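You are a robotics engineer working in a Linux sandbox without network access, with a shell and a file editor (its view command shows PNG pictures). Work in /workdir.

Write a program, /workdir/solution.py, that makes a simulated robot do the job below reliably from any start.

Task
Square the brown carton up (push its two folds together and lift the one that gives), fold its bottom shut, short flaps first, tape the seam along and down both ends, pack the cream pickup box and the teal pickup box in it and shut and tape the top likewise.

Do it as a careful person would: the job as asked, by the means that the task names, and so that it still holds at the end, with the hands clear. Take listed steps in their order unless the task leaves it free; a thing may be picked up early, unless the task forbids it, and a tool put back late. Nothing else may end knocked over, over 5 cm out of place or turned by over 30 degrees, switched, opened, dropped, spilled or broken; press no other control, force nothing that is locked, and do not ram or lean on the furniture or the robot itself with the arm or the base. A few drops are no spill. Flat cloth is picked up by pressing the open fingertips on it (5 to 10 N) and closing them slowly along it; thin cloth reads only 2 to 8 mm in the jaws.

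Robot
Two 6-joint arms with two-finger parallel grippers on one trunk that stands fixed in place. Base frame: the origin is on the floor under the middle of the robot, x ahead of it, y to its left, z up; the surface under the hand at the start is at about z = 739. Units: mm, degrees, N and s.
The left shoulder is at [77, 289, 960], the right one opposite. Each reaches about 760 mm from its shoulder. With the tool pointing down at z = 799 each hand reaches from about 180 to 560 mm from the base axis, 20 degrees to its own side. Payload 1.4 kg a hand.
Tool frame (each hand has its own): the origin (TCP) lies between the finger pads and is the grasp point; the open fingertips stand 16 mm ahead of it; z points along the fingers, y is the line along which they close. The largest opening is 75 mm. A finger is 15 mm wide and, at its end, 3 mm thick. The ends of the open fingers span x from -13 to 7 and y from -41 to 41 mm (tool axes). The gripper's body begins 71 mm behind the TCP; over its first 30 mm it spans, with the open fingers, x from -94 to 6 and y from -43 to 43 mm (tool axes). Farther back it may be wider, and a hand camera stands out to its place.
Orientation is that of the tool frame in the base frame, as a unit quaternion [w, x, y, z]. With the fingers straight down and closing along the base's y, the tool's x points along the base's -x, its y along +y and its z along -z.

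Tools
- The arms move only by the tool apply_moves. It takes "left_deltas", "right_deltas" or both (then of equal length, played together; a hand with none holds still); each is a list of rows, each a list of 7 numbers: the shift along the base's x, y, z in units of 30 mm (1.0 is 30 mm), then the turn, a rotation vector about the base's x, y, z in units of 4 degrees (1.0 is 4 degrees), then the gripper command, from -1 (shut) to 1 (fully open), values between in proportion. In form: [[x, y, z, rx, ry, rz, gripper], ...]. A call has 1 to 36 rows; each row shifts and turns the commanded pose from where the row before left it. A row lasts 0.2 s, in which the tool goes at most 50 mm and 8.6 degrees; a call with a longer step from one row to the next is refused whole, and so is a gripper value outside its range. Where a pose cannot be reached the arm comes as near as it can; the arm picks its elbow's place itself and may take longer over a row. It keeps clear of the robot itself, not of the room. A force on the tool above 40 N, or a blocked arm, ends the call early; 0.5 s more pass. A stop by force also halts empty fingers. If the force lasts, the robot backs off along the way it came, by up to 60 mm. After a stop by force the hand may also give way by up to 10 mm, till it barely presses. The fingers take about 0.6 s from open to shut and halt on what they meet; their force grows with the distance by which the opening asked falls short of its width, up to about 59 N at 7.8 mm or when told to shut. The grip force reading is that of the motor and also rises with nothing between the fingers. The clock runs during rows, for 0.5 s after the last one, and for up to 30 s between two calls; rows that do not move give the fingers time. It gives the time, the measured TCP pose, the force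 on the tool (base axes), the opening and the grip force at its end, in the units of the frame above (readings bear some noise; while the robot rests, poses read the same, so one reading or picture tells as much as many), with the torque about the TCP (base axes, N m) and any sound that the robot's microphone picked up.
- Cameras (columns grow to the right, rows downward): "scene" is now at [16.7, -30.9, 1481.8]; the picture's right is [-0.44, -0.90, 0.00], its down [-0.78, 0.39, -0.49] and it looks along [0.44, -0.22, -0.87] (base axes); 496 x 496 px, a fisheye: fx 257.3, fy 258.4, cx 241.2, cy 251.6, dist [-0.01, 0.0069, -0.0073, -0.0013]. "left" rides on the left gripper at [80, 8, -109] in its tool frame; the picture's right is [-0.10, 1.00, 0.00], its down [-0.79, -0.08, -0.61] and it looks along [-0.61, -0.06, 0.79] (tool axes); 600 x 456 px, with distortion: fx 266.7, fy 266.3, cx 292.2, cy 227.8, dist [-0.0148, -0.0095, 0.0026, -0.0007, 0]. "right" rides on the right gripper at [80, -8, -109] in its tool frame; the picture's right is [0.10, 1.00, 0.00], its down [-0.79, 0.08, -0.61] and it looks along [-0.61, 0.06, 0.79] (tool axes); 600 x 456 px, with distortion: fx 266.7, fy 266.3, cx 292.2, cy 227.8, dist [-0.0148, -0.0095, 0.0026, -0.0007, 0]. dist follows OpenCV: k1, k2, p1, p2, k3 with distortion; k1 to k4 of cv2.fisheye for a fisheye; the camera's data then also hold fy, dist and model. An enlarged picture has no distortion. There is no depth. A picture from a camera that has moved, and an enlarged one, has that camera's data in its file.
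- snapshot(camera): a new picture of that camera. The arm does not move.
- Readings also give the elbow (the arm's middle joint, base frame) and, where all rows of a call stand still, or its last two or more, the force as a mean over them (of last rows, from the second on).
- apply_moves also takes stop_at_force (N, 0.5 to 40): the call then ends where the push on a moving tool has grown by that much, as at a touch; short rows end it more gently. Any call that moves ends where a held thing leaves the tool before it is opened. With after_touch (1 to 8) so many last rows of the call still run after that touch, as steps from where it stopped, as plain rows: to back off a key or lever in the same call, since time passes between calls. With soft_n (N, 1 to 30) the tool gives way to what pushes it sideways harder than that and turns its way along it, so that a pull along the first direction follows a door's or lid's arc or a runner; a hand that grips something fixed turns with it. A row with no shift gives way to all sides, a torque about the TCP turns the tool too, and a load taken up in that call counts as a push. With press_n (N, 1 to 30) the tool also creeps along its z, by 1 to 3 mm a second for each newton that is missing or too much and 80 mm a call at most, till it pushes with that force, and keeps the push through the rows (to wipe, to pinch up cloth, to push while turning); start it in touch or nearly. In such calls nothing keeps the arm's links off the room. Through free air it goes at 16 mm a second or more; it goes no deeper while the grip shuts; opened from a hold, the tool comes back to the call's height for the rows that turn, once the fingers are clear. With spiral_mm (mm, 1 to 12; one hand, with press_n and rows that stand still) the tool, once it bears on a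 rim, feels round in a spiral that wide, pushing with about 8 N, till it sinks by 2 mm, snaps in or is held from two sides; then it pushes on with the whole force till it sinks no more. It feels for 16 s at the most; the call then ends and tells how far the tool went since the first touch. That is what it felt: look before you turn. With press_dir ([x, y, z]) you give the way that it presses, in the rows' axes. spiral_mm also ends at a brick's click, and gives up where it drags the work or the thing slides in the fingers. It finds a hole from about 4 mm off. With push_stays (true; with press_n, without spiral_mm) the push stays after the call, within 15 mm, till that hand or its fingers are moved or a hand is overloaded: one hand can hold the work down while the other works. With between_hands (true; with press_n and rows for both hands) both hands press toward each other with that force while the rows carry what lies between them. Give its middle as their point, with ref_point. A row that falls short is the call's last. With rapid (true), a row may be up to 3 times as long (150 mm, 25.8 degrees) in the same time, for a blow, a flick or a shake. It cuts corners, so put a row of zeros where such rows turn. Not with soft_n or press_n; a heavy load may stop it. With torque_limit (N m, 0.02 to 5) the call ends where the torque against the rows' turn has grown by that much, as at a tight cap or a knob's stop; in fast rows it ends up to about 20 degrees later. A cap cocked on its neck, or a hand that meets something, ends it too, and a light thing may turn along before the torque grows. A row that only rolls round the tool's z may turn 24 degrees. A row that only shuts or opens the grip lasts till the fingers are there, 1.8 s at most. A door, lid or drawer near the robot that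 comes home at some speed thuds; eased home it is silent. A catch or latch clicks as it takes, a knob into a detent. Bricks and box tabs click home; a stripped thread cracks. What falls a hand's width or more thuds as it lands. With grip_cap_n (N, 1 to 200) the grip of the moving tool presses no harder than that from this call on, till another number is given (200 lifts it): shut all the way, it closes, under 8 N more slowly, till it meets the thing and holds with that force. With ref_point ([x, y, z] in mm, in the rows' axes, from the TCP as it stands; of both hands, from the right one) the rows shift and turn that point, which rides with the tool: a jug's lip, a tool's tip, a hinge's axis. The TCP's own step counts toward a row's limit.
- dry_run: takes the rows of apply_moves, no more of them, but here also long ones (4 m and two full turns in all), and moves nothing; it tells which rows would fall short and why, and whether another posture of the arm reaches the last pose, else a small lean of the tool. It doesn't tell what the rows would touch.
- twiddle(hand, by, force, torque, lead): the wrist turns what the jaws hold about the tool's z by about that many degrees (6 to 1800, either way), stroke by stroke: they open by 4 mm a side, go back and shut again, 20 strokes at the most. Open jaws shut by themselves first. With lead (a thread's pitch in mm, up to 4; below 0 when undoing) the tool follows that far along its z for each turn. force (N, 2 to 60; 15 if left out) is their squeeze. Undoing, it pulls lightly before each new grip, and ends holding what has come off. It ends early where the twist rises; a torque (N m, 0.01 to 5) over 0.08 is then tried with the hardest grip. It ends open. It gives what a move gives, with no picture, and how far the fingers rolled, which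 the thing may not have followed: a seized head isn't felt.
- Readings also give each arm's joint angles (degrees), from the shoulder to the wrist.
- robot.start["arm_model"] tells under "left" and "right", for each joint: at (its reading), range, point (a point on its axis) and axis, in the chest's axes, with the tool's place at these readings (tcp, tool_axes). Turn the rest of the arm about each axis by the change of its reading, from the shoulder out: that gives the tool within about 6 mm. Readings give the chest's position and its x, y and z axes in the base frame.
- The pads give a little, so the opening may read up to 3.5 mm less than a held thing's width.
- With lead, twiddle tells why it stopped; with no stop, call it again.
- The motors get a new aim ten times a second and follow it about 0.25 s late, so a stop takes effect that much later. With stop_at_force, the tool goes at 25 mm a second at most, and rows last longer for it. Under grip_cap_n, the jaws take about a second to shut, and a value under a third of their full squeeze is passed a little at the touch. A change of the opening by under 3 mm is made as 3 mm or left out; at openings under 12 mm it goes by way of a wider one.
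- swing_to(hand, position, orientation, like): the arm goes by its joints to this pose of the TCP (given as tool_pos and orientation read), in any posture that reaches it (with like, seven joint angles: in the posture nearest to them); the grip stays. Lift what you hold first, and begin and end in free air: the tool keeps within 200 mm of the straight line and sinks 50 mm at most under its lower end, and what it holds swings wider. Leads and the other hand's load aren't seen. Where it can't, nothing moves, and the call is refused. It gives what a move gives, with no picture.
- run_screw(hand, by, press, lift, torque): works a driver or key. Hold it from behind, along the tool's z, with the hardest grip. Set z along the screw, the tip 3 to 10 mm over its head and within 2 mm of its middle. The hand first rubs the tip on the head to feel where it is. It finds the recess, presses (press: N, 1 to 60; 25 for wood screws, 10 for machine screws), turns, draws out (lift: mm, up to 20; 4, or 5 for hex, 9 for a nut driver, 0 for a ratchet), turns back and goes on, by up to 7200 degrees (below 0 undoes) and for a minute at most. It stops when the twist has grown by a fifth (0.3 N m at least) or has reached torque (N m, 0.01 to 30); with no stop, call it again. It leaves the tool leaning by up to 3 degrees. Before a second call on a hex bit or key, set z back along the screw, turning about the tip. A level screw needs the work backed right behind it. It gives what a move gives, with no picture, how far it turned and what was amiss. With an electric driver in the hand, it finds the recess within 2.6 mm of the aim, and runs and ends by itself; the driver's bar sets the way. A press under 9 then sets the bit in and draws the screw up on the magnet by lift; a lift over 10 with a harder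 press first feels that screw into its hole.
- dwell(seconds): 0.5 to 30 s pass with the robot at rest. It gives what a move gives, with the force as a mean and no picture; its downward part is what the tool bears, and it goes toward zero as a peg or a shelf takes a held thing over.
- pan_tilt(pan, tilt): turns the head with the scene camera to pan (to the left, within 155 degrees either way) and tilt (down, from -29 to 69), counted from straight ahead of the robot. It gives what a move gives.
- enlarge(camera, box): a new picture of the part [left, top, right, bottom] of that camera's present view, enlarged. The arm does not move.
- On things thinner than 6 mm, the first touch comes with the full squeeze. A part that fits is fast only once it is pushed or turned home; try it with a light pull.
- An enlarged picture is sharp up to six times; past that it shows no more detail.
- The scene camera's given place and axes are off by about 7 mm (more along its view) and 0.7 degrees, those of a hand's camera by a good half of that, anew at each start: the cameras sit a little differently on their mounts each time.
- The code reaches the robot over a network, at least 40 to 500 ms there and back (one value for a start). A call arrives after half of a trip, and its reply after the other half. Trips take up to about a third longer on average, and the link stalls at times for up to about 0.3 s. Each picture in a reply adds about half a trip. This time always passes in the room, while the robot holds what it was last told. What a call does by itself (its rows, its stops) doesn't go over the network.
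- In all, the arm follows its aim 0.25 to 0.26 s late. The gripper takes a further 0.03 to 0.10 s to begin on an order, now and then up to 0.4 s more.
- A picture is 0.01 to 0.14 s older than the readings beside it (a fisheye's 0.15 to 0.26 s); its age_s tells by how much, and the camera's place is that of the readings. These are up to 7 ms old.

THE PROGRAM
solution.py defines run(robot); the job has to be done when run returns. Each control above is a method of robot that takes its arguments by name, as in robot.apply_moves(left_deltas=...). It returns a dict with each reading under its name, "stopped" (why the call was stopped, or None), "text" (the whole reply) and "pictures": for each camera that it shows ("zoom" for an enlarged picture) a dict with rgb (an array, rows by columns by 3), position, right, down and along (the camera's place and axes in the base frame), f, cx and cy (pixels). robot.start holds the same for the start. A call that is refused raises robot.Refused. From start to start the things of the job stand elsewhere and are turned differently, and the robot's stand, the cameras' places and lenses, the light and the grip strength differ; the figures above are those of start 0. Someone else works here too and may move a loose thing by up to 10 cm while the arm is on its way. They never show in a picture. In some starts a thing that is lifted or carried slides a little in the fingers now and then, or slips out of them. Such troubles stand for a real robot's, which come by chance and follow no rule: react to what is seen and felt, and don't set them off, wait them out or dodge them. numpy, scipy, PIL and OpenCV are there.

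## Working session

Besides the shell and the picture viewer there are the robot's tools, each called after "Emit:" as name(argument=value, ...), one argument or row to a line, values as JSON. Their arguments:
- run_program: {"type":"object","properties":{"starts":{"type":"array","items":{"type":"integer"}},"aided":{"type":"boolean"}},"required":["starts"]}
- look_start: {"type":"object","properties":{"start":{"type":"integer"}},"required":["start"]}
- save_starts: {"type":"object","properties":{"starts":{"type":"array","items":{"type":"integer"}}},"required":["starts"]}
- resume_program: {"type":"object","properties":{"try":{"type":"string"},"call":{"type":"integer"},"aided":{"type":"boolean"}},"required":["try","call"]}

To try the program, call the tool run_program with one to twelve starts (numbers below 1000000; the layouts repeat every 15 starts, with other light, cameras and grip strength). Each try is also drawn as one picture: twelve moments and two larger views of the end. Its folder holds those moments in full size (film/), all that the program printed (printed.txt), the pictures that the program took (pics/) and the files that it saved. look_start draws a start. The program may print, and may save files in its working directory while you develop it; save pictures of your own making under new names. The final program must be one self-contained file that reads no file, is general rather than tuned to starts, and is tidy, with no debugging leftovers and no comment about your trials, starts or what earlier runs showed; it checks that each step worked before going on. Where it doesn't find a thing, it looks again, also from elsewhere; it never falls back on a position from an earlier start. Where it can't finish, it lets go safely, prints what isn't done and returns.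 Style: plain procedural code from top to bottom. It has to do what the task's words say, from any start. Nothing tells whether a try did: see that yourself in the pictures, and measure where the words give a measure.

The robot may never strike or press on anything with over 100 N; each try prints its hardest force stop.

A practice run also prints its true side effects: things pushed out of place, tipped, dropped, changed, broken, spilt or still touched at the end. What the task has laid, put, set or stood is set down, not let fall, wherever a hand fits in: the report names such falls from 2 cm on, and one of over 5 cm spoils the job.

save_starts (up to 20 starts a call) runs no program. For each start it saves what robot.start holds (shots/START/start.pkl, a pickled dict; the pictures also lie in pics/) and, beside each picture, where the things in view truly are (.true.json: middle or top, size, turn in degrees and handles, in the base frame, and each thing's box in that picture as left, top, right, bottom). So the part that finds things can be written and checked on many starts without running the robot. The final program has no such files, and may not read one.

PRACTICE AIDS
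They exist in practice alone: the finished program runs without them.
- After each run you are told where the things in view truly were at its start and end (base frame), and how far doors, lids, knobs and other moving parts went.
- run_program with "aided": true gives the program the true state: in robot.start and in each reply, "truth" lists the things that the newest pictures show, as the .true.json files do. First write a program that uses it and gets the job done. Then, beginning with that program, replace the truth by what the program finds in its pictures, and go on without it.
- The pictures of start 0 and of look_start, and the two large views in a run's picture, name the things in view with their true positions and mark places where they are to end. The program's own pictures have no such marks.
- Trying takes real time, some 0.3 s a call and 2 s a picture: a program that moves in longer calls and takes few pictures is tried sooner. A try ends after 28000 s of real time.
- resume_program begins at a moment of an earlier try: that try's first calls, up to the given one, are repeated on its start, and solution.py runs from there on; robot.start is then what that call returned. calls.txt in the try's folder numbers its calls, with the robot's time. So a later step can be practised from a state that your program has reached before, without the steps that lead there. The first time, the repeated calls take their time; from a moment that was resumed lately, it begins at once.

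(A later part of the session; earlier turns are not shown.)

View /workdir/m.png

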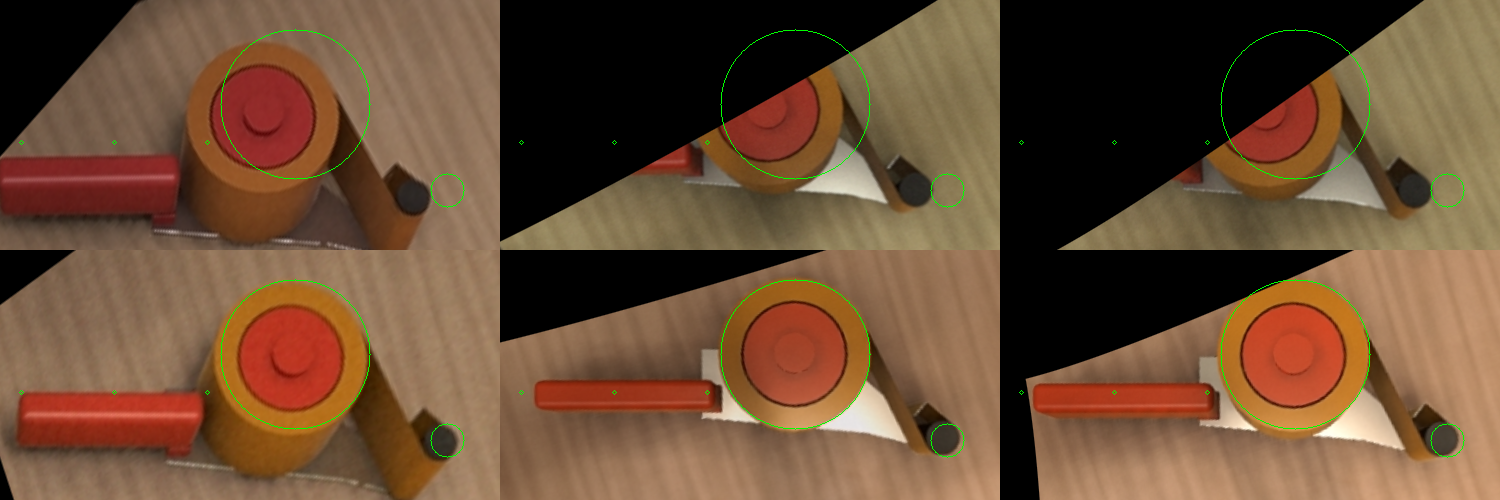

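```bash
cd /workdir && ls && wc -l src/*.py *.py
```

```text
__pycache__
dev
m.png
pics
runs
shots
solution.py
src
start0
summ.py
  282 src/a_arm.py
  169 src/b_cam.py
  516 solution.py
   13 summ.py
  980 total
```

```bash
cd /workdir && cat src/a_arm.py src/b_cam.py
```

```text
"""Erects a flat carton, tapes its bottom, packs two boxes in it and tapes its top.

Units are mm, degrees, N and s. Poses are true poses in the base frame unless they are called readings.
"""
import cv2
import numpy as np
from scipy.spatial.transform import Rotation

X, Y, Z = np.eye(3)
HANDS = ("left", "right")
SIDE = {"left": 1, "right": -1}

# Joints: azimuth, shoulder, elbow, wrist pitch, wrist yaw, roll.
LOW = np.array([-140, -88, 16, -88, -88, -118.0])
HIGH = np.array([140, 118, 175, 88, 88, 118.0])
GIVE = np.degrees(1 / np.array([80, 80, 80, 10, 10, 10.0]))   # degrees per N m
STICTION = np.array([0.28, 0.7, 0.55, 0.43, 0.5, 0.38])       # degrees by which a joint trails its command
WRIST = np.array([-44, 0, -166.3])                            # in the tool frame
TIP = np.array([-3, 0, 16.0])
NO_PUSH = np.zeros(6)

world = {}
arms = {}


class Failed(Exception):
    """A step could not be done."""


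# ---------------------------------------------------------------- geometry

def unit(v):
    v = np.asarray(v, float)
    return v / np.linalg.norm(v, axis=-1, keepdims=True)


def norm(v):
    return np.linalg.norm(v, axis=-1)


def sin(a):
    return np.sin(np.radians(a))


def cos(a):
    return np.cos(np.radians(a))


def wrap(a, period=360):
    return (a + period / 2) % period - period / 2


def heading(a):
    return np.array([cos(a), sin(a), 0.0])


def azimuth(v):
    return float(np.degrees(np.arctan2(v[1], v[0])))


def turn(vector):
    return Rotation.from_rotvec(np.radians(vector)).as_matrix()


def turn_of(matrix):
    return np.degrees(Rotation.from_matrix(matrix).as_rotvec())


def frame(z, x):
    """Tool axes with the fingers along z and the camera toward x."""
    z = unit(z)
    x = unit(x - z * (x @ z))
    return np.column_stack([x, np.cross(z, x), z])


def leaning(toward, tilt):
    """Tool axes with the fingers tilted from straight down toward a level direction, the camera underneath."""
    return frame(toward * sin(tilt) - Z * cos(tilt), -toward * cos(tilt) - Z * sin(tilt))


# ---------------------------------------------------------------- the arms' model

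def forward(hand, q):
    """The tool's position and axes, and a point and the axis of each joint."""
    base = world["chest"] + [60, 300 * SIDE[hand], 0]
    out, across = heading(q[0]), heading(q[0] + 90)
    bend, pitch = q[1] + q[2], q[1] + q[2] + q[3] - 90
    shoulder = base + 20 * out
    elbow = shoulder + 264 * (out * sin(q[1]) + Z * cos(q[1]))
    forearm = elbow + out * (245 * sin(bend) - 60 * cos(bend)) + Z * (245 * cos(bend) + 60 * sin(bend))
    ahead, up = out * cos(pitch) - Z * sin(pitch), out * sin(pitch) + Z * cos(pitch)
    wrist = forearm + 74 * ahead
    z, side = ahead * cos(q[4]) + across * sin(q[4]), across * cos(q[4]) - ahead * sin(q[4])
    axes = np.column_stack([side * sin(q[5]) - up * cos(q[5]), side * cos(q[5]) + up * sin(q[5]), z])
    return (wrist - axes @ WRIST, axes, np.array([base, shoulder, elbow, forearm, wrist, wrist]),
            np.array([Z, across, across, across, up, z]))


def inverse(hand, p, axes):
    """The joint angles for a pose, and how far they are from their limits (below 0: out of reach)."""
    wrist = p + axes @ WRIST - world["chest"] - [60, 300 * SIDE[hand], 0]
    az = azimuth(wrist)
    local = turn(-az * Z) @ axes
    yaw = np.degrees(np.arcsin(np.clip(local[1, 2], -1, 1)))
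    pitch = np.degrees(np.arctan2(-local[2, 2], local[0, 2]))
    x = (turn(pitch * Y) @ turn(yaw * Z)).T @ local[:, 0]
    r, height = np.hypot(wrist[0], wrist[1]) - 20 - 74 * cos(pitch), wrist[2] + 74 * sin(pitch)
    upper, lower = 264, np.hypot(245, 60)
    d = np.clip(np.hypot(r, height), 30, upper + lower - 1)
    shoulder = np.degrees(np.arctan2(r, height) - np.arccos((upper ** 2 + d * d - lower ** 2) / (2 * upper * d)))
    elbow = 180 + np.degrees(np.arctan2(60, 245) - np.arccos((upper ** 2 + lower ** 2 - d * d) / (2 * upper * lower)))
    q = np.array([az, shoulder, elbow, wrap(pitch + 90 - shoulder - elbow), yaw, np.degrees(np.arctan2(x[1], -x[2]))])
    beyond = np.hypot(r, height) - d
    return q, -beyond if beyond > 0 else min((q - LOW).min(), (HIGH - q).min())


def torques(hand, q, push):
    """The joint torques that the arm's weight puts on it, and those that a push and the load in the hand call for."""
    p, axes, points, pins = forward(hand, q)
    masses = [((points[1] + points[2]) / 2, 12, 1), ((points[2] + points[3]) / 2, 9, 2), (points[4], 4, 3),
              (p + axes @ [-44, 0, -130], 3.5, 4), (p + axes @ [-35, 0, -80], 6, 5)]
    levers = np.cross(pins, Z)
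    own = sum(((at - points) * levers).sum(1) * weight * (np.arange(6) <= link) for at, weight, link in masses)
    weight, at = arms[hand]["load"]
    asked = np.cross(pins, p - points) @ push[:3] + pins @ push[3:] - ((p + axes @ at - points) * levers).sum(1) * weight
    return own / 1000, asked / 1000


def flex(torque):
    """How far the links lie past their motors under these torques."""
    return 0.07 * GIVE * torque + 0.17 * np.tanh(torque / 0.15)


def reading(hand):
    w, x, y, z = world["reply"][hand + "_orientation"]
    return np.array(world["reply"][hand + "_tool_pos"], float), Rotation.from_quat([x, y, z, w]).as_matrix()


def gap(hand):
    return world["reply"][hand + "_finger_gap"]


def strain(hand):
    """The torques that the soft joints bear, told from how far they stand off their commands."""
    arm = arms[hand]
    return (inverse(hand, *arm["command"])[0] - inverse(hand, *reading(hand))[0] - arm["lag"]) / GIVE


def where(hand, at=None):
    """The tool's true pose, or the true place of a point of it."""
    q = inverse(hand, *reading(hand))[0]
    p, axes = forward(hand, q + arms[hand]["offset"] + flex(torques(hand, q, NO_PUSH)[0] - strain(hand)))[:2]
    return (p, axes) if at is None else p + axes @ at


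def pushing(hand, at=TIP):
    """The force with which a point of the tool presses on something."""
    q = inverse(hand, *reading(hand))[0]
    p, axes, points, pins = forward(hand, q)
    trust = GIVE / STICTION
    levers = np.cross(pins, p + axes @ at - points) / 1000
    return np.linalg.lstsq(levers * trust[:, None], (strain(hand) - torques(hand, q, NO_PUSH)[1]) * trust, rcond=None)[0]


# ---------------------------------------------------------------- moving

def aim(place, axes, opening=None, force=(0, 0, 0), at=TIP):
    """A waypoint: the tool's point `at` is at `place` and presses with `force`; the jaws stand `opening` apart."""
    lever = axes @ at
    return np.asarray(place, float) - lever, axes, opening, np.r_[force, np.cross(lever, force)]


def shifted(hand, shift=(0, 0, 0), opening=None):
    """A waypoint without a push, beside the last one."""
    p, axes = arms[hand]["goal"][:2]
    return p + shift, axes, opening, NO_PUSH


def margin(hand, waypoints):
    return min(inverse(hand, *w[:2])[1] for w in waypoints)


def command_for(hand, p, axes, push, held_strain):
    """The command that brings the tool truly to a pose, allowing for offsets, softness and friction."""
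    arm = arms[hand]
    q = inverse(hand, p, axes)[0]
    own, asked = torques(hand, q, push)
    if held_strain is not None:
        asked = held_strain
    motor = q - arm["offset"] - flex(own - asked)
    arm["lag"] = np.clip(arm["lag"] + 2 * (motor - arm["motor"]), -STICTION, STICTION)
    arm["motor"] = motor
    return forward(hand, np.clip(motor + GIVE * asked + arm["lag"], LOW + 1, HIGH - 1))[:2]


def send(rows):
    """Plays rows of apply_moves. Returns whether all of them ran."""
    for first in range(0, len(next(iter(rows.values()))), 36):
        part = {hand: np.array(rows[hand][first:first + 36]) for hand in rows}
        reply = world["reply"] = world["robot"].apply_moves(**{hand + "_deltas": part[hand].tolist() for hand in part})
        cut = bool(reply["stopped"]) or "out of reach" in reply["text"] or "would meet" in reply["text"]
        for hand in part:
            p, axes = arms[hand]["command"]
            for row in part[hand]:
                p, axes = p + row[:3] * 30, turn(row[3:6] * 4) @ axes
            arms[hand]["command"] = p, axes
            if cut:
                take_stock(hand)
        if cut:
            return False
    return True


def take_stock(hand):
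    """Starts the bookkeeping of a hand afresh from its readings."""
    arm = arms[hand]
    arm.update(command=reading(hand), lag=np.zeros(6), motor=inverse(hand, *reading(hand))[0])
    arm["goal"] = (*where(hand), arm["goal"][2], NO_PUSH)


def move(left=None, right=None, speed=150, rate=36, firm=0):
    """Takes the hands through waypoints in step. With firm, they keep up the push that they meet, up to that force."""
    paths = {hand: path if isinstance(path, list) else [path] for hand, path in zip(HANDS, (left, right)) if path}
    held = {hand: strain(hand) * min(1, firm / (norm(pushing(hand)) + 0.01)) if firm else None for hand in paths}
    last = {hand: arms[hand]["command"] for hand in paths}
    rows = {hand: [] for hand in paths}
    for i in range(max(len(path) for path in paths.values())):
        legs = {}
        for hand, path in paths.items():
            a, b = arms[hand]["goal"], path[min(i, len(path) - 1)]
            b = arms[hand]["goal"] = (b[0], b[1], a[2] if b[2] is None else b[2], b[3])
            legs[hand] = a, b, turn_of(b[1] @ a[1].T)
        count = max(1 + int(5 * max(norm(b[0] - a[0]) / speed, norm(twist) / rate)) for a, b, twist in legs.values())
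        for s in np.arange(1, count + 1) / count:
            steps = {}
            for hand, (a, b, twist) in legs.items():
                p, axes = command_for(hand, a[0] + s * (b[0] - a[0]), turn(s * twist) @ a[1], a[3] + s * (b[3] - a[3]), held[hand])
                steps[hand] = np.r_[(p - last[hand][0]) / 30, turn_of(axes @ last[hand][1].T) / 4]
                last[hand] = p, axes
            parts = max(1 + int(max(norm(step[:3]) / 1.6, norm(step[3:]) / 2.1)) for step in steps.values())
            for hand, step in steps.items():
                rows[hand] += [np.r_[step / parts, np.clip(legs[hand][1][2] / 37.5 - 1, -1, 1)]] * parts
    return send(rows)


def move_both(pairs, **how):
    return move([pair[0] for pair in pairs], [pair[1] for pair in pairs], **how)


def by_joints(hand, waypoint):
    """Waypoints that lead from the last one to this one with all joints turning evenly."""
    a, b = inverse(hand, *arms[hand]["goal"][:2])[0], inverse(hand, *waypoint[:2])[0]
    return [(*forward(hand, a + (b - a) * s)[:2], waypoint[2], NO_PUSH) for s in (0.2, 0.4, 0.6, 0.8)] + [waypoint]


def posture(hand, q, opening=0):
    """The waypoint at the left arm's joint angles q, mirrored for the right arm."""
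    side = SIDE[hand]
    return (*forward(hand, np.array(q, float) * [side, 1, 1, 1, side, side])[:2], opening, NO_PUSH)


def park(*hands):
    """Takes hands that are in free air out to the sides, and corrects the bookkeeping of their commands there."""
    move(**{hand: by_joints(hand, posture(hand, (30, 10, 80, 70, 0, 0), None)) for hand in hands}, speed=220, rate=42)
    for hand in hands:
        arm = arms[hand]
        (p, axes), (due, due_axes) = reading(hand), forward(hand, arm["motor"])[:2]
        if norm(p - due) > 4 or norm(turn_of(axes @ due_axes.T)) > 1.2:
            arm["command"] = arm["command"][0] + p - due, axes @ due_axes.T @ arm["command"][1]


def wait(seconds):
    world["reply"] = world["robot"].dwell(seconds=seconds)


def set_up(robot):
    world.update(robot=robot, reply=robot.start, chest=np.array(robot.start["chest position"], float))
    for hand in HANDS:
        arms[hand] = {"offset": np.zeros(6), "mount": np.zeros(6), "load": (0, TIP), "goal": (None, None, gap(hand))}
        take_stock(hand)


# ---------------------------------------------------------------- cameras

def picture(reply):
    """The one picture of a reply, with its camera as given."""
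    given = next(iter(reply["pictures"].values()))
    u, _, v = np.linalg.svd(np.column_stack([given["right"], given["down"], given["along"]]))
    return {"rgb": np.ascontiguousarray(given["rgb"]), "place": np.array(given["position"], float), "axes": u @ v,
            "focal": np.array([given["f"], given.get("fy", given["f"])]), "middle": np.array([given["cx"], given["cy"]]),
            "model": given.get("model"), "dist": given.get("dist")}


def project(pic, points):
    local = (points - pic["place"]) @ pic["axes"]
    x, y, z = local[..., 0], local[..., 1], local[..., 2]
    if pic["model"] == "fisheye":
        r = np.hypot(x, y) + 1e-9
        angle = np.arctan2(r, z)
        scale = angle * np.polyval([*pic["dist"][::-1], 1], angle ** 2) / r
        x, y = x * scale, y * scale
    else:
        x, y = x / np.maximum(z, 1e-3), y / np.maximum(z, 1e-3)
        if pic["model"] == "radial":
            k1, k2, p1, p2, k3 = pic["dist"]
            r2 = np.minimum(x * x + y * y, 3)
            scale = np.polyval([k3, k2, k1, 1], r2)
            x, y = x * scale + 2 * p1 * x * y + p2 * (r2 + 2 * x * x), y * scale + p1 * (r2 + 2 * y * y) + 2 * p2 * x * y
    return np.stack([x, y], -1) * pic["focal"] + pic["middle"]


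def sample(image, pixels):
    pixels = pixels.astype(np.float32)
    return cv2.remap(image, pixels[..., 0], pixels[..., 1], cv2.INTER_LINEAR)


def sheet(corner, across, down, width, height):
    """A grid of points on a plane."""
    return corner + np.arange(width)[None, :, None] * across + np.arange(height)[:, None, None] * down


def head_corrected(pic, error):
    return {**pic, "place": pic["place"] + error[:3], "axes": turn(error[3:]) @ pic["axes"]}


def hand_corrected(pic, offset, mount):
    """A hand's picture with its camera put where it truly was."""
    hand, q = pic["hand"], pic["joints"]
    (p0, axes0), (p1, axes1) = forward(hand, q)[:2], forward(hand, q + offset + pic["flex"])[:2]
    return {**pic, "place": p1 + axes1 @ (axes0.T @ (pic["place"] - p0) + mount[:3]),
            "axes": axes1 @ turn(mount[3:]) @ axes0.T @ pic["axes"]}


def look(at, radius):
    """An enlarged picture from the head of what lies within a radius of a place."""
    wide = world["wide"]
    half = np.degrees(np.arctan(radius / norm(at - wide["place"]))) * np.radians(wide["focal"][0])
    middle = np.clip(project(wide, np.array(at, float)), half, wide["rgb"].shape[0] - half - 1)
    box = np.r_[middle - half, middle + half].astype(int).tolist()
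    return head_corrected(picture(world["robot"].enlarge(camera="scene", box=box)), world["head error"])


def look_from(hand):
    q = inverse(hand, *reading(hand))[0]
    pic = {**picture(world["robot"].snapshot(camera=hand)), "hand": hand, "joints": q,
           "flex": flex(torques(hand, q, NO_PUSH)[0] - strain(hand)) - [0.16 * arms[hand]["lag"][0] / STICTION[0], 0, 0, 0, 0, 0]}
    return pic


# ---------------------------------------------------------------- calibration

def features(pic, plane):
    """Upright SIFT features of a picture laid on a plane: their places on it, their pixels and their descriptors."""
    pixels = project(pic, sheet(*plane))
    grey = cv2.cvtColor(pic["rgb"], cv2.COLOR_RGB2GRAY)
    free = np.full(grey.shape, 255, np.uint8)
    if "hand" in pic:
        cv2.fillPoly(free, [np.array([(290, 180), (390, 320), (470, 330), (470, 456), (110, 456), (110, 330), (190, 320)])], 0)
    flat, sift = sample(grey, pixels), cv2.SIFT_create(contrastThreshold=0.02)
    found = sift.detect(flat, cv2.erode(sample(free, pixels), np.ones((9, 9), np.uint8)))
    found = list({k.pt: cv2.KeyPoint(*k.pt, k.size, 0, k.response, k.octave) for k in found if k.size < 20}.values())
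    if not found:
        return np.zeros((0, 3)), np.zeros((0, 2)), np.zeros((0, 128))
    found, descriptors = sift.compute(flat, found)
    places = plane[0] + np.array([k.pt for k in found]) @ np.array(plane[1:3])
    return places, project(pic, places), descriptors


def match(heads, views):
    """Features of the head's pictures, and their sightings in the hands' pictures as (view, feature, column, row)."""
    slope = unit([0.25, 0, 1])
    planes = [(np.array([800, 600, 750.0]), -Y, -X, 1300, 650), (np.array([620, 350, 740]) + slope * 380, -Y, -slope, 700, 480)]
    eye, points, sightings = heads[0]["place"], [], []
    for plane in planes:
        places, _, known = (np.vstack(part) for part in zip(*(features(pic, plane) for pic in heads)))
        for i, view in enumerate(views):
            seen, pixels, descriptors = features(view, plane)
            unlike = np.sqrt(np.maximum(0, (descriptors ** 2).sum(1)[:, None] + (known ** 2).sum(1) - 2 * descriptors @ known.T))
            off_plane = abs(unit(seen - view["place"]) @ unit(np.cross(places - eye, view["place"] - eye)).T)
            unlike[(off_plane > 0.16) | (norm(seen[:, None] - places) > 170)] = 1e4
            for row, pixel in zip(unlike, pixels):
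                j = row.argmin()
                if row[j] < 230 and row[j] < 0.75 * row[norm(places - places[j]) > 4].min():
                    sightings.append((i, len(points) + j, *pixel))
        points += list(places)
    return np.array(points), np.array(sightings)


def adjust(eye, views, points, sightings):
    """Fits joint offsets, camera mounts and feature depths to the sightings. Returns the errors and the sure features."""
    view = sightings[:, 0].astype(int)
    used, point = np.unique(sightings[:, 1].astype(int), return_inverse=True)
    rays, guess = unit(points[used] - eye), norm(points[used] - eye)
    spread = np.array(([1.5, 0.4, 0.4, 2, 2, 2] + [2.3] * 3 + [0.23] * 3) * 2 + [5, 4, 6] + [0.5] * 3)

    def places(errors, depth):
        return eye + errors[24:27] + rays @ turn(errors[27:]).T * depth[:, None]

    def misses(errors, depth):
        spots, result = places(errors, depth), np.zeros((len(view), 2))
        for i, pic in enumerate(views):
            own = errors[12 * HANDS.index(pic["hand"]):]
            result[view == i] = project(hand_corrected(pic, own[:6], own[6:12]), spots[point[view == i]])
        return np.clip(result - sightings[:, 2:], -300, 300)

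    errors, depth = np.zeros(30), guess.copy()
    for scale in np.repeat([25, 10, 4, 2, 1.2], 4):
        miss = misses(errors, depth)
        weight = 1 / (1 + (norm(miss) / scale) ** 2) ** 2 / scale ** 2
        weight *= np.minimum(1, 25 / (np.bincount(view, weight) * scale ** 2 + 1))[view]
        by_error = np.stack([(misses(errors + step * 1e-3, depth) - miss) * 1e3 for step in np.eye(30)], -1)
        by_depth = (misses(errors, depth + 1e-3) - miss) * 1e3
        link = np.zeros((len(depth), 30))
        np.add.at(link, point, np.einsum("n,nki,nk->ni", weight, by_error, by_depth))
        firmness = np.bincount(point, weight * (by_depth ** 2).sum(1)) + 1e-5
        pull = np.bincount(point, weight * (by_depth * miss).sum(1)) + 1e-5 * (depth - guess)
        normal = np.einsum("n,nki,nkj->ij", weight, by_error, by_error) + np.diag(spread ** -2.0) - link.T @ (link / firmness[:, None])
        slope = np.einsum("n,nki,nk->i", weight, by_error, miss) + errors / spread ** 2 - link.T @ (pull / firmness)
        step = -np.linalg.solve(normal, slope)
        errors, depth = errors + step, depth + np.clip(-(pull + link @ step) / firmness, -60, 60)
    good = norm(misses(errors, depth)) < 2
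    return errors, places(errors, depth)[np.bincount(point, good) >= 2], np.bincount(view, good, len(views))


SURVEY = [(-6, 19, 95, 65, -16, -5), (-29, 24, 90, 68, -10, -11), (-21, 26, 104, 50, -28, 22), (-15, 22, 79, 80, 17, 70),
          (-20, 20, 106, 50, 9, 93), (-35, 1, 119, 27, 33, 62), (-13, 7, 129, 26, -6, -19), (-14, 32, 101, 58, -13, -46),
          (-7, 16, 112, 41, -48, -69), (0, 5, 129, 15, -46, -67)]


def calibrate():
    """Finds the joints' offsets and the cameras' true places from what all three cameras see of the table."""
    world["robot"].pan_tilt(pan=0, tilt=62)
    park(*HANDS)
    world.update({"wide": picture(world["robot"].snapshot(camera="scene")), "head error": np.zeros(6)})
    heads = [look(np.array([540, y, 780]), 340) for y in (200, -220)]
    views = []
    for q in SURVEY:
        move(**{hand: by_joints(hand, posture(hand, q)) for hand in HANDS}, speed=220, rate=42)
        wait(0.5)
        views += [look_from(hand) for hand in HANDS]
    park(*HANDS)
    errors, world["cloud"], counts = adjust(heads[0]["place"], views, *match(heads, views))
    for i, hand in enumerate(HANDS):
        if (counts[i::2] >= 8).sum() < 4:
            raise Failed("the %s hand's camera could not be matched to the head's" % hand)
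        arms[hand].update(offset=errors[12 * i:12 * i + 6], mount=errors[12 * i + 6:12 * i + 12])
        arms[hand]["goal"] = (*where(hand), 0, NO_PUSH)
    world["head error"] = errors[24:]
    world["wide"] = head_corrected(world["wide"], errors[24:])
```

```bash
cd /workdir/dev && ls && cat z.py res2.py mk2.sh g0.py f1.py f2.py
```

```text
F.pkl
_res.py
ba0.py
ba1.py
ba2.py
ba3.py
ba4.py
cam.py
dbg.py
e1.py
e2.py
e3.py
e4.py
e5.py
e6.py
e7.py
e8.py
e9.py
f1.py
f2.py
fake.py
fake2.py
fl.py
g0.py
gen.py
gun.py
ika.py
kin.py
last.sh
lg.py
lg2.py
lib0.py
longflaps.py
m2.py
mk.sh
mk2.sh
mont.py
off.py
off2.py
ov.py
res.py
res2.py
scan.py
scan2.py
scan3.py
shortflaps.py
sq.py
standup.py
t1.py
z.py
import pickle,copy,sys,traceback
np.set_printoptions(precision=1,suppress=True,linewidth=200)
LOG=[]; TR={}; PICS=[]
def _log():
    LOG.append((world['reply']['time'],copy.deepcopy(arms),copy.deepcopy({k:({**v,'rgb':np.zeros((496,1,1),np.uint8)} if k=='wide' else v) for k,v in world.items() if k not in('robot','reply','cloud')}),{k:v for k,v in world['reply'].items() if k not in('pictures','truth')}))
_send=send
def send(rows):
    ok=_send(rows); _log()
    for l in world['reply']['text'].split('\n'):
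        if 'short' in l or 'sound' in l or 'heard' in l or 'stopped' in l: print('  !!',l[:170])
    return ok
_move=move
def move(left=None,right=None,**k):
    for h,p in zip(HANDS,(left,right)):
        if p:
            a=arms[h]['goal']; w=(99,)
            for i,b in enumerate(p if isinstance(p,list) else [p]):
                for s in (.5,1):
                    q,m=inverse(h,a[0]+s*(b[0]-a[0]),turn(s*turn_of(b[1]@a[1].T))@a[1])
                    if m<w[0]: w=(round(float(m)),h,i,q.round())
                a=b
            if w[0]<2: print('!!! reach',w,[(f.name,f.lineno) for f in traceback.extract_stack()[-3:-1]])
    return _move(left,right,**k)
_picture=picture
def picture(r):
    t=r.get('truth')
    if t is not None:
        world['seen']={x['name'].replace('brown carton ',''):x for x in t}; TR.update(world['seen'])
    return _picture(r)
_look=look
def look(at,radius):
    p=_look(at,radius); PICS.append({**p,'truth':world.get('seen'),'time':world['reply']['time'],'hands':{h:(*where(h),gap(h)) for h in HANDS},'by':traceback.extract_stack()[-2].name}); return p
def truth(tag,at,radius=200):
    look(at,radius); N=world.get('seen',{})
    s=' '.join('%s=%.0f'%(''.join(w[0] for w in k.split()),v['now']) for k,v in sorted(N.items()) if 'now' in v and abs(v['now'])>2.5 and k not in('back wall','right wall'))
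    c=N.get('brown carton'); print('  T',tag,s,('C %s yaw %s tilt %s'%(np.array(c['centre'],int),c.get('yaw'),c.get('tilt')) if c else ''))
def show(*hs,at=TIP): print('t%.0f'%world['reply']['time'],*[x for h in hs or HANDS for x in (h[0],where(h,at).round(),pushing(h,at).round())],end='')
def resume(robot):
    set_up(robot); arms.update(RES[1]); world.update(RES[2])
    if 'wide' not in world: world['wide']=head_corrected(picture(robot.snapshot(camera='scene')),world['head error'])
def run(robot):
    try: main(robot)
    finally: pickle.dump(LOG,open('log2.pkl','wb')); pickle.dump(PICS,open('pics.pkl','wb'))
exec(open('/workdir/dev/off2.py').read())
import os
d=glob.glob('/workdir/runs/%s*'%sys.argv[1])[0]; n=int(sys.argv[2])
t=[float(l.split()[1]) for l in open(d+'/calls.txt') if l.split() and l.split()[0]==str(n)][0]
if os.path.exists(d+'/log2.pkl'): L=[l for l in pickle.load(open(d+'/log2.pkl','rb')) if l[0]<=t+.11][-1][:3]; L[2].pop('seen',0)
else:
    l=[l for l in pickle.load(open(d+'/log.pkl','rb')) if l[1]['time']<=t+.11][-1]; e=pickle.load(open('/workdir/dev/F.pkl','rb'))['7'][0]; world['reply']=l[1]
    for i,h in enumerate(HANDS):
        arms[h].update(offset=e[12*i:][:6],mount=e[12*i:][6:12],goal=(0,0,float((l[0][h][2]+1)*37.5))); take_stock(h); arms[h]['command']=tuple(l[0][h][:2])
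    L=(l[1]['time'],arms,{'head error':e[24:]})
print(d,t,L[0]); open('/workdir/dev/_res.py','w').write('RES=pickle.loads(%r)\n'%pickle.dumps(L))
#!/bin/bash
cd /workdir/dev; cat ../src/[a-y]_*.py z.py _res.py "$@" > ../solution.py; python3 -m py_compile ../solution.py
def flat_back(P,n,F,t=46,d=40):
    R=frame(n*sin(t)-Z*cos(t),Z); return aim(P,R,0,-Z*F,np.array([-13,0,16])+d*unit([-72,0,-81]))
GA=frame(np.array([sin(15),0,-cos(15)]),X); GRIP=np.array([48,0,-8.]); ROL=GA.T@([233,-33,0]-GRIP); COM=GA.T@([100,15,-3]-GRIP)
def gun(P,s,lean,F=(0,0,0)):
    v=np.cross(Z,s); return aim(P,turn(v*lean)@np.column_stack([-Z,-s,v])@GA,0,np.array(F,float),ROL)
def takegun(H,yaw):
    for i in range(3):
        G=turn(Z*yaw); p=H+G@GRIP; R=G@GA; O=np.zeros(3)
        move(left=by_joints('left',aim(p+Z*(110-25*i),R,52,at=O))); look_from('left'); g=TR['red tape gun']; H=np.array(g['handles'][0]); yaw=g['yaw']; print(H,yaw)
    G=turn(Z*yaw); p=H+G@GRIP; R=G@GA; move(left=aim(p+Z*60,R,52,at=O)); move(left=aim(p,R,52,at=O),speed=70); move(left=[aim(p,R,0,at=O)]*5)
    arms['left']['load']=(5.1,COM); move(left=aim(p+Z*170,R,0,at=O),speed=80); print('gap',gap('left'))
HH=[323.0, 488.0, 767.0]
def flat_back(P,n,F,t=46,d=40):
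    R=frame(n*sin(t)-Z*cos(t),Z); return aim(P,R,0,-Z*F,np.array([-13,0,16])+d*unit([-72,0,-81]))
def main(robot):
    resume(robot); c=np.array([397,27,899.5]); s=heading(28); v=heading(118)
    def both(x,z,t=52): return [aim(c+n*(x-72)+Z*z,leaning(heading(azimuth(n)+k),t),0) for n,k in((-v,0),(v,-28))]
    def pr(w): show(); truth(w,c)
    move_both([both(-35,95),both(-25,50)])
    for i,w in enumerate(((-12,50),(-5,50),(1,50),(7,50),(13,49),(19,47),(24,44),(29,41),(34,36),(38,31),(42,25,50),(45,19,48),(47,14,46),(48,11,46))):
        move_both([both(*w)],firm=15,speed=60)
        if i%3==1: pr(w)
    wait(15)
    move_both([both(*w) for w in ((42,25,50),(25,60),(-35,95))],speed=60); pr('rel')
    if min(TR[k+' bottom flap']['now'] for k in('front','back'))<35: return
    c[:2]=(np.array(TR['front bottom flap']['pivot'])+TR['back bottom flap']['pivot'])[:2]/2; print(c); n=heading(115); P=c+s*10
    park('left'); move(right=by_joints('right',flat_back(P+Z*90-v*50,n,0))+[flat_back(P+Z*70,n,0)])
    for z,F in ((45,2),(30,6),(15,10),(3,13),(3,17)):
        move(right=flat_back(P+Z*z,n,F),speed=40); show('right'); truth(F,c)
def main(robot):
    resume(robot); c=np.array([409,26,903.]); s=heading(26); v=heading(116)
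    takegun(np.array(HH),-29)
    def g(x,z,lean,fx=0,fz=0): return gun(c+s*x+Z*z,s,lean,s*fx-Z*fz)
    def pr(w): show('left',at=ROL); truth(w,c-s*40,170)
    move(left=by_joints('left',gun(c-s*60+v*170+Z*60,s,20))+[g(-140,50,10)],speed=120); pr('above')
    move(left=g(-135,-50,0),speed=80); pr('before')
    for w in ((-116,-50,0,3),(-116,-25,0,3),(-116,0,0,3),(-110,14,0,2,2),(-95,18,0,0,4),(-80,12,0,0,8)):
        move(left=g(*w),speed=40); pr(w)
```

```bash
cd /workdir/dev && cat off2.py fake2.py lg2.py m2.py ba4.py; cat _res.py | cut -c1-600; ls ../runs | tail -12; nproc; free -g
```

```text
import pickle,sys,glob,json,time
for f in sorted(glob.glob('/workdir/src/[a-y]_*.py')): exec(open(f).read())
np.set_printoptions(precision=1,suppress=True,linewidth=200)
class _R: start=pickle.load(open('/workdir/shots/7/start.pkl','rb'))
set_up(_R)
import sys,pickle,numpy as np,json,glob,os
g={}; exec(compile(open('/workdir/solution.py').read(),'/workdir/solution.py','exec'),g); os.chdir('/tmp')
st=pickle.load(open('/workdir/shots/7/start.pkl','rb')); st['pictures']={'scene':st['pictures']['scene']}
base={t['name'].replace('brown carton ',''):t for t in json.load(open(glob.glob('/workdir/shots/7/pics/*scene*.true.json')[0]))['things']}
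for k,v in (eval(sys.argv[1]) if len(sys.argv)>1 else {}).items(): base.setdefault(k,{'name':k}).update(v)
st['truth']=list(base.values())
class Rb:
    start=st
    def rep(s,**k):
        r=dict(st); r['stopped']=None; r['text']=''
        for h,a in g['arms'].items():
            p,R=g['forward'](h,a['motor'])[:2]; r[h+'_tool_pos']=list(p); r[h+'_orientation']=np.roll(g['Rotation'].from_matrix(R).as_quat(),1)
        return r
    apply_moves=snapshot=enlarge=pan_tilt=dwell=rep
import builtins
g['print']=lambda *a,**k: builtins.print(*a,**k) if a and '!!' in str(a[0]) else None
g['run'](Rb()); print('fake ok')
exec(open('/workdir/dev/off2.py').read())
d=sorted(glob.glob('/workdir/runs/%s*'%sys.argv[1]))[-1]; t0,t1=map(float,sys.argv[2:4])
for t,a,w,r in pickle.load(open(d+'/log2.pkl','rb')):
    if t0<=t<=t1:
        arms.update(a); world['reply']=r
        print(t,*[x for h in (sys.argv[4:] or HANDS) for x in (h[0],where(h,TIP).round(),'err',(where(h)[0]-a[h]['goal'][0]).round(),'F',pushing(h).round(),gap(h))])
import sys,pickle,glob,cv2,numpy as np
d=sorted(glob.glob('/workdir/runs/%s*'%sys.argv[1]))[-1]; P=pickle.load(open(d+'/pics.pkl','rb')); cols,w=int(sys.argv[2]),int(sys.argv[3])
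I=[int(i) for i in sys.argv[4:]] or range(len(P)); o=[]
for i in I:
    im=cv2.resize(P[i]['rgb'][:,:,::-1],(w,w),interpolation=cv2.INTER_AREA); cv2.putText(im,'%d t%.0f %s'%(i%len(P),P[i]['time'],P[i]['by']),(3,14),0,.5,(0,255,255)); o.append(im)
o+=[o[0]*0]*(-len(o)%cols); cv2.imwrite('/workdir/m.png',np.vstack([np.hstack(o[i:i+cols]) for i in range(0,len(o),cols)])); print(d,len(P))
exec(open('/workdir/dev/off2.py').read()); np.set_printoptions(precision=1)
DATA=pickle.load(open('/tmp/DATA.pkl','rb'))
TP=[(h,inverse(h,np.array([390,60*SIDE[h],z]),leaning(heading(-a*SIDE[h]),t))[0]) for h in HANDS for z,a,t in((750,40,5),(900,90,50),(800,60,80),(850,0,30))]
def tips(e,eye): return np.array([turn(e[27:]).T@(forward(h,q+e[12*(h=='right'):][:6])[0]-eye-e[24:27]) for h,q in TP])
def solve(s,sub):
    heads,views,pts,sg,zt=DATA[s]; idx=[2*i+k for i in sub for k in(0,1)]; m=np.isin(sg[:,0],idx); g=sg[m].copy(); g[:,0]=[idx.index(int(i)) for i in g[:,0]]
    e,P,n=adjust(heads[0]['place'],[views[i] for i in idx],pts,g); return e,P,n,tips(e,heads[0]['place'])
if __name__=='__main__':
  F={s:solve(s,range(22)) for s in DATA}
  for s in F: print(s,F[s][0],DATA[s][4],np.histogram(F[s][1][:,2],np.arange(720,770,3))[0])
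  pickle.dump(F,open('/tmp/F.pkl','wb'))
  for sub in ([2,5,8,12,14,17,20],[0,2,7,12,15,19,21],[2,7,9,12,15,19],[2,8,12,20],[0,2,4,7,9,12,14,17,19,21]):
    o=[]
    for s in DATA:
        e,P,n,T=solve(s,sub); o.append((norm(T-F[s][3]).max().round(1),(e-F[s][0])[24:27]))
    print(sub,o)
RES=pickle.loads(b'\x80\x04\x95g\x0b\x00\x00\x00\x00\x00\x00G@gVfffff}\x94(\x8c\x04left\x94}\x94(\x8c\x06offset\x94\x8c\x16numpy._core.multiarray\x94\x8c\x0c_reconstruct\x94\x93\x94\x8c\x05numpy\x94\x8c\x07ndarray\x94\x93\x94K\x00\x85\x94C\x01b\x94\x87\x94R\x94(K\x01K\x06\x85\x94h\x07\x8c\x05dtype\x94\x93\x94\x8c\x02f8\x94\x89\x88\x87\x94R\x94(K\x03\x8c\x01<\x94NNNJ\xff\xff\xff\xffJ\xff\xff\xff\xffK\x00t\x94b\x89C0\x1b\xb3\xaen\xb83\x02@^\x8aK\x02\xac\x9a\xda?\x8dbE\x19E\xb6\xe0?\x7f\xdd\xcaA\xda\x9e\x05@\x03T\x82\x0b\xf8x\x00\xc0p42&\xbdl\xf2?\x94t\x94b\x8c\x05mount\x94h\x06h\tK\x00\x85\x94h\
030_start7
031_start7
032_start7
033_start7
034_start7
035_start7
036_start13
036_start2
036_start7
037_start7
038_start7
039_start7
2
               total        used        free      shared  buff/cache   available
Mem:               3           0           3           0           0           3
Swap:              0           0           0
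```

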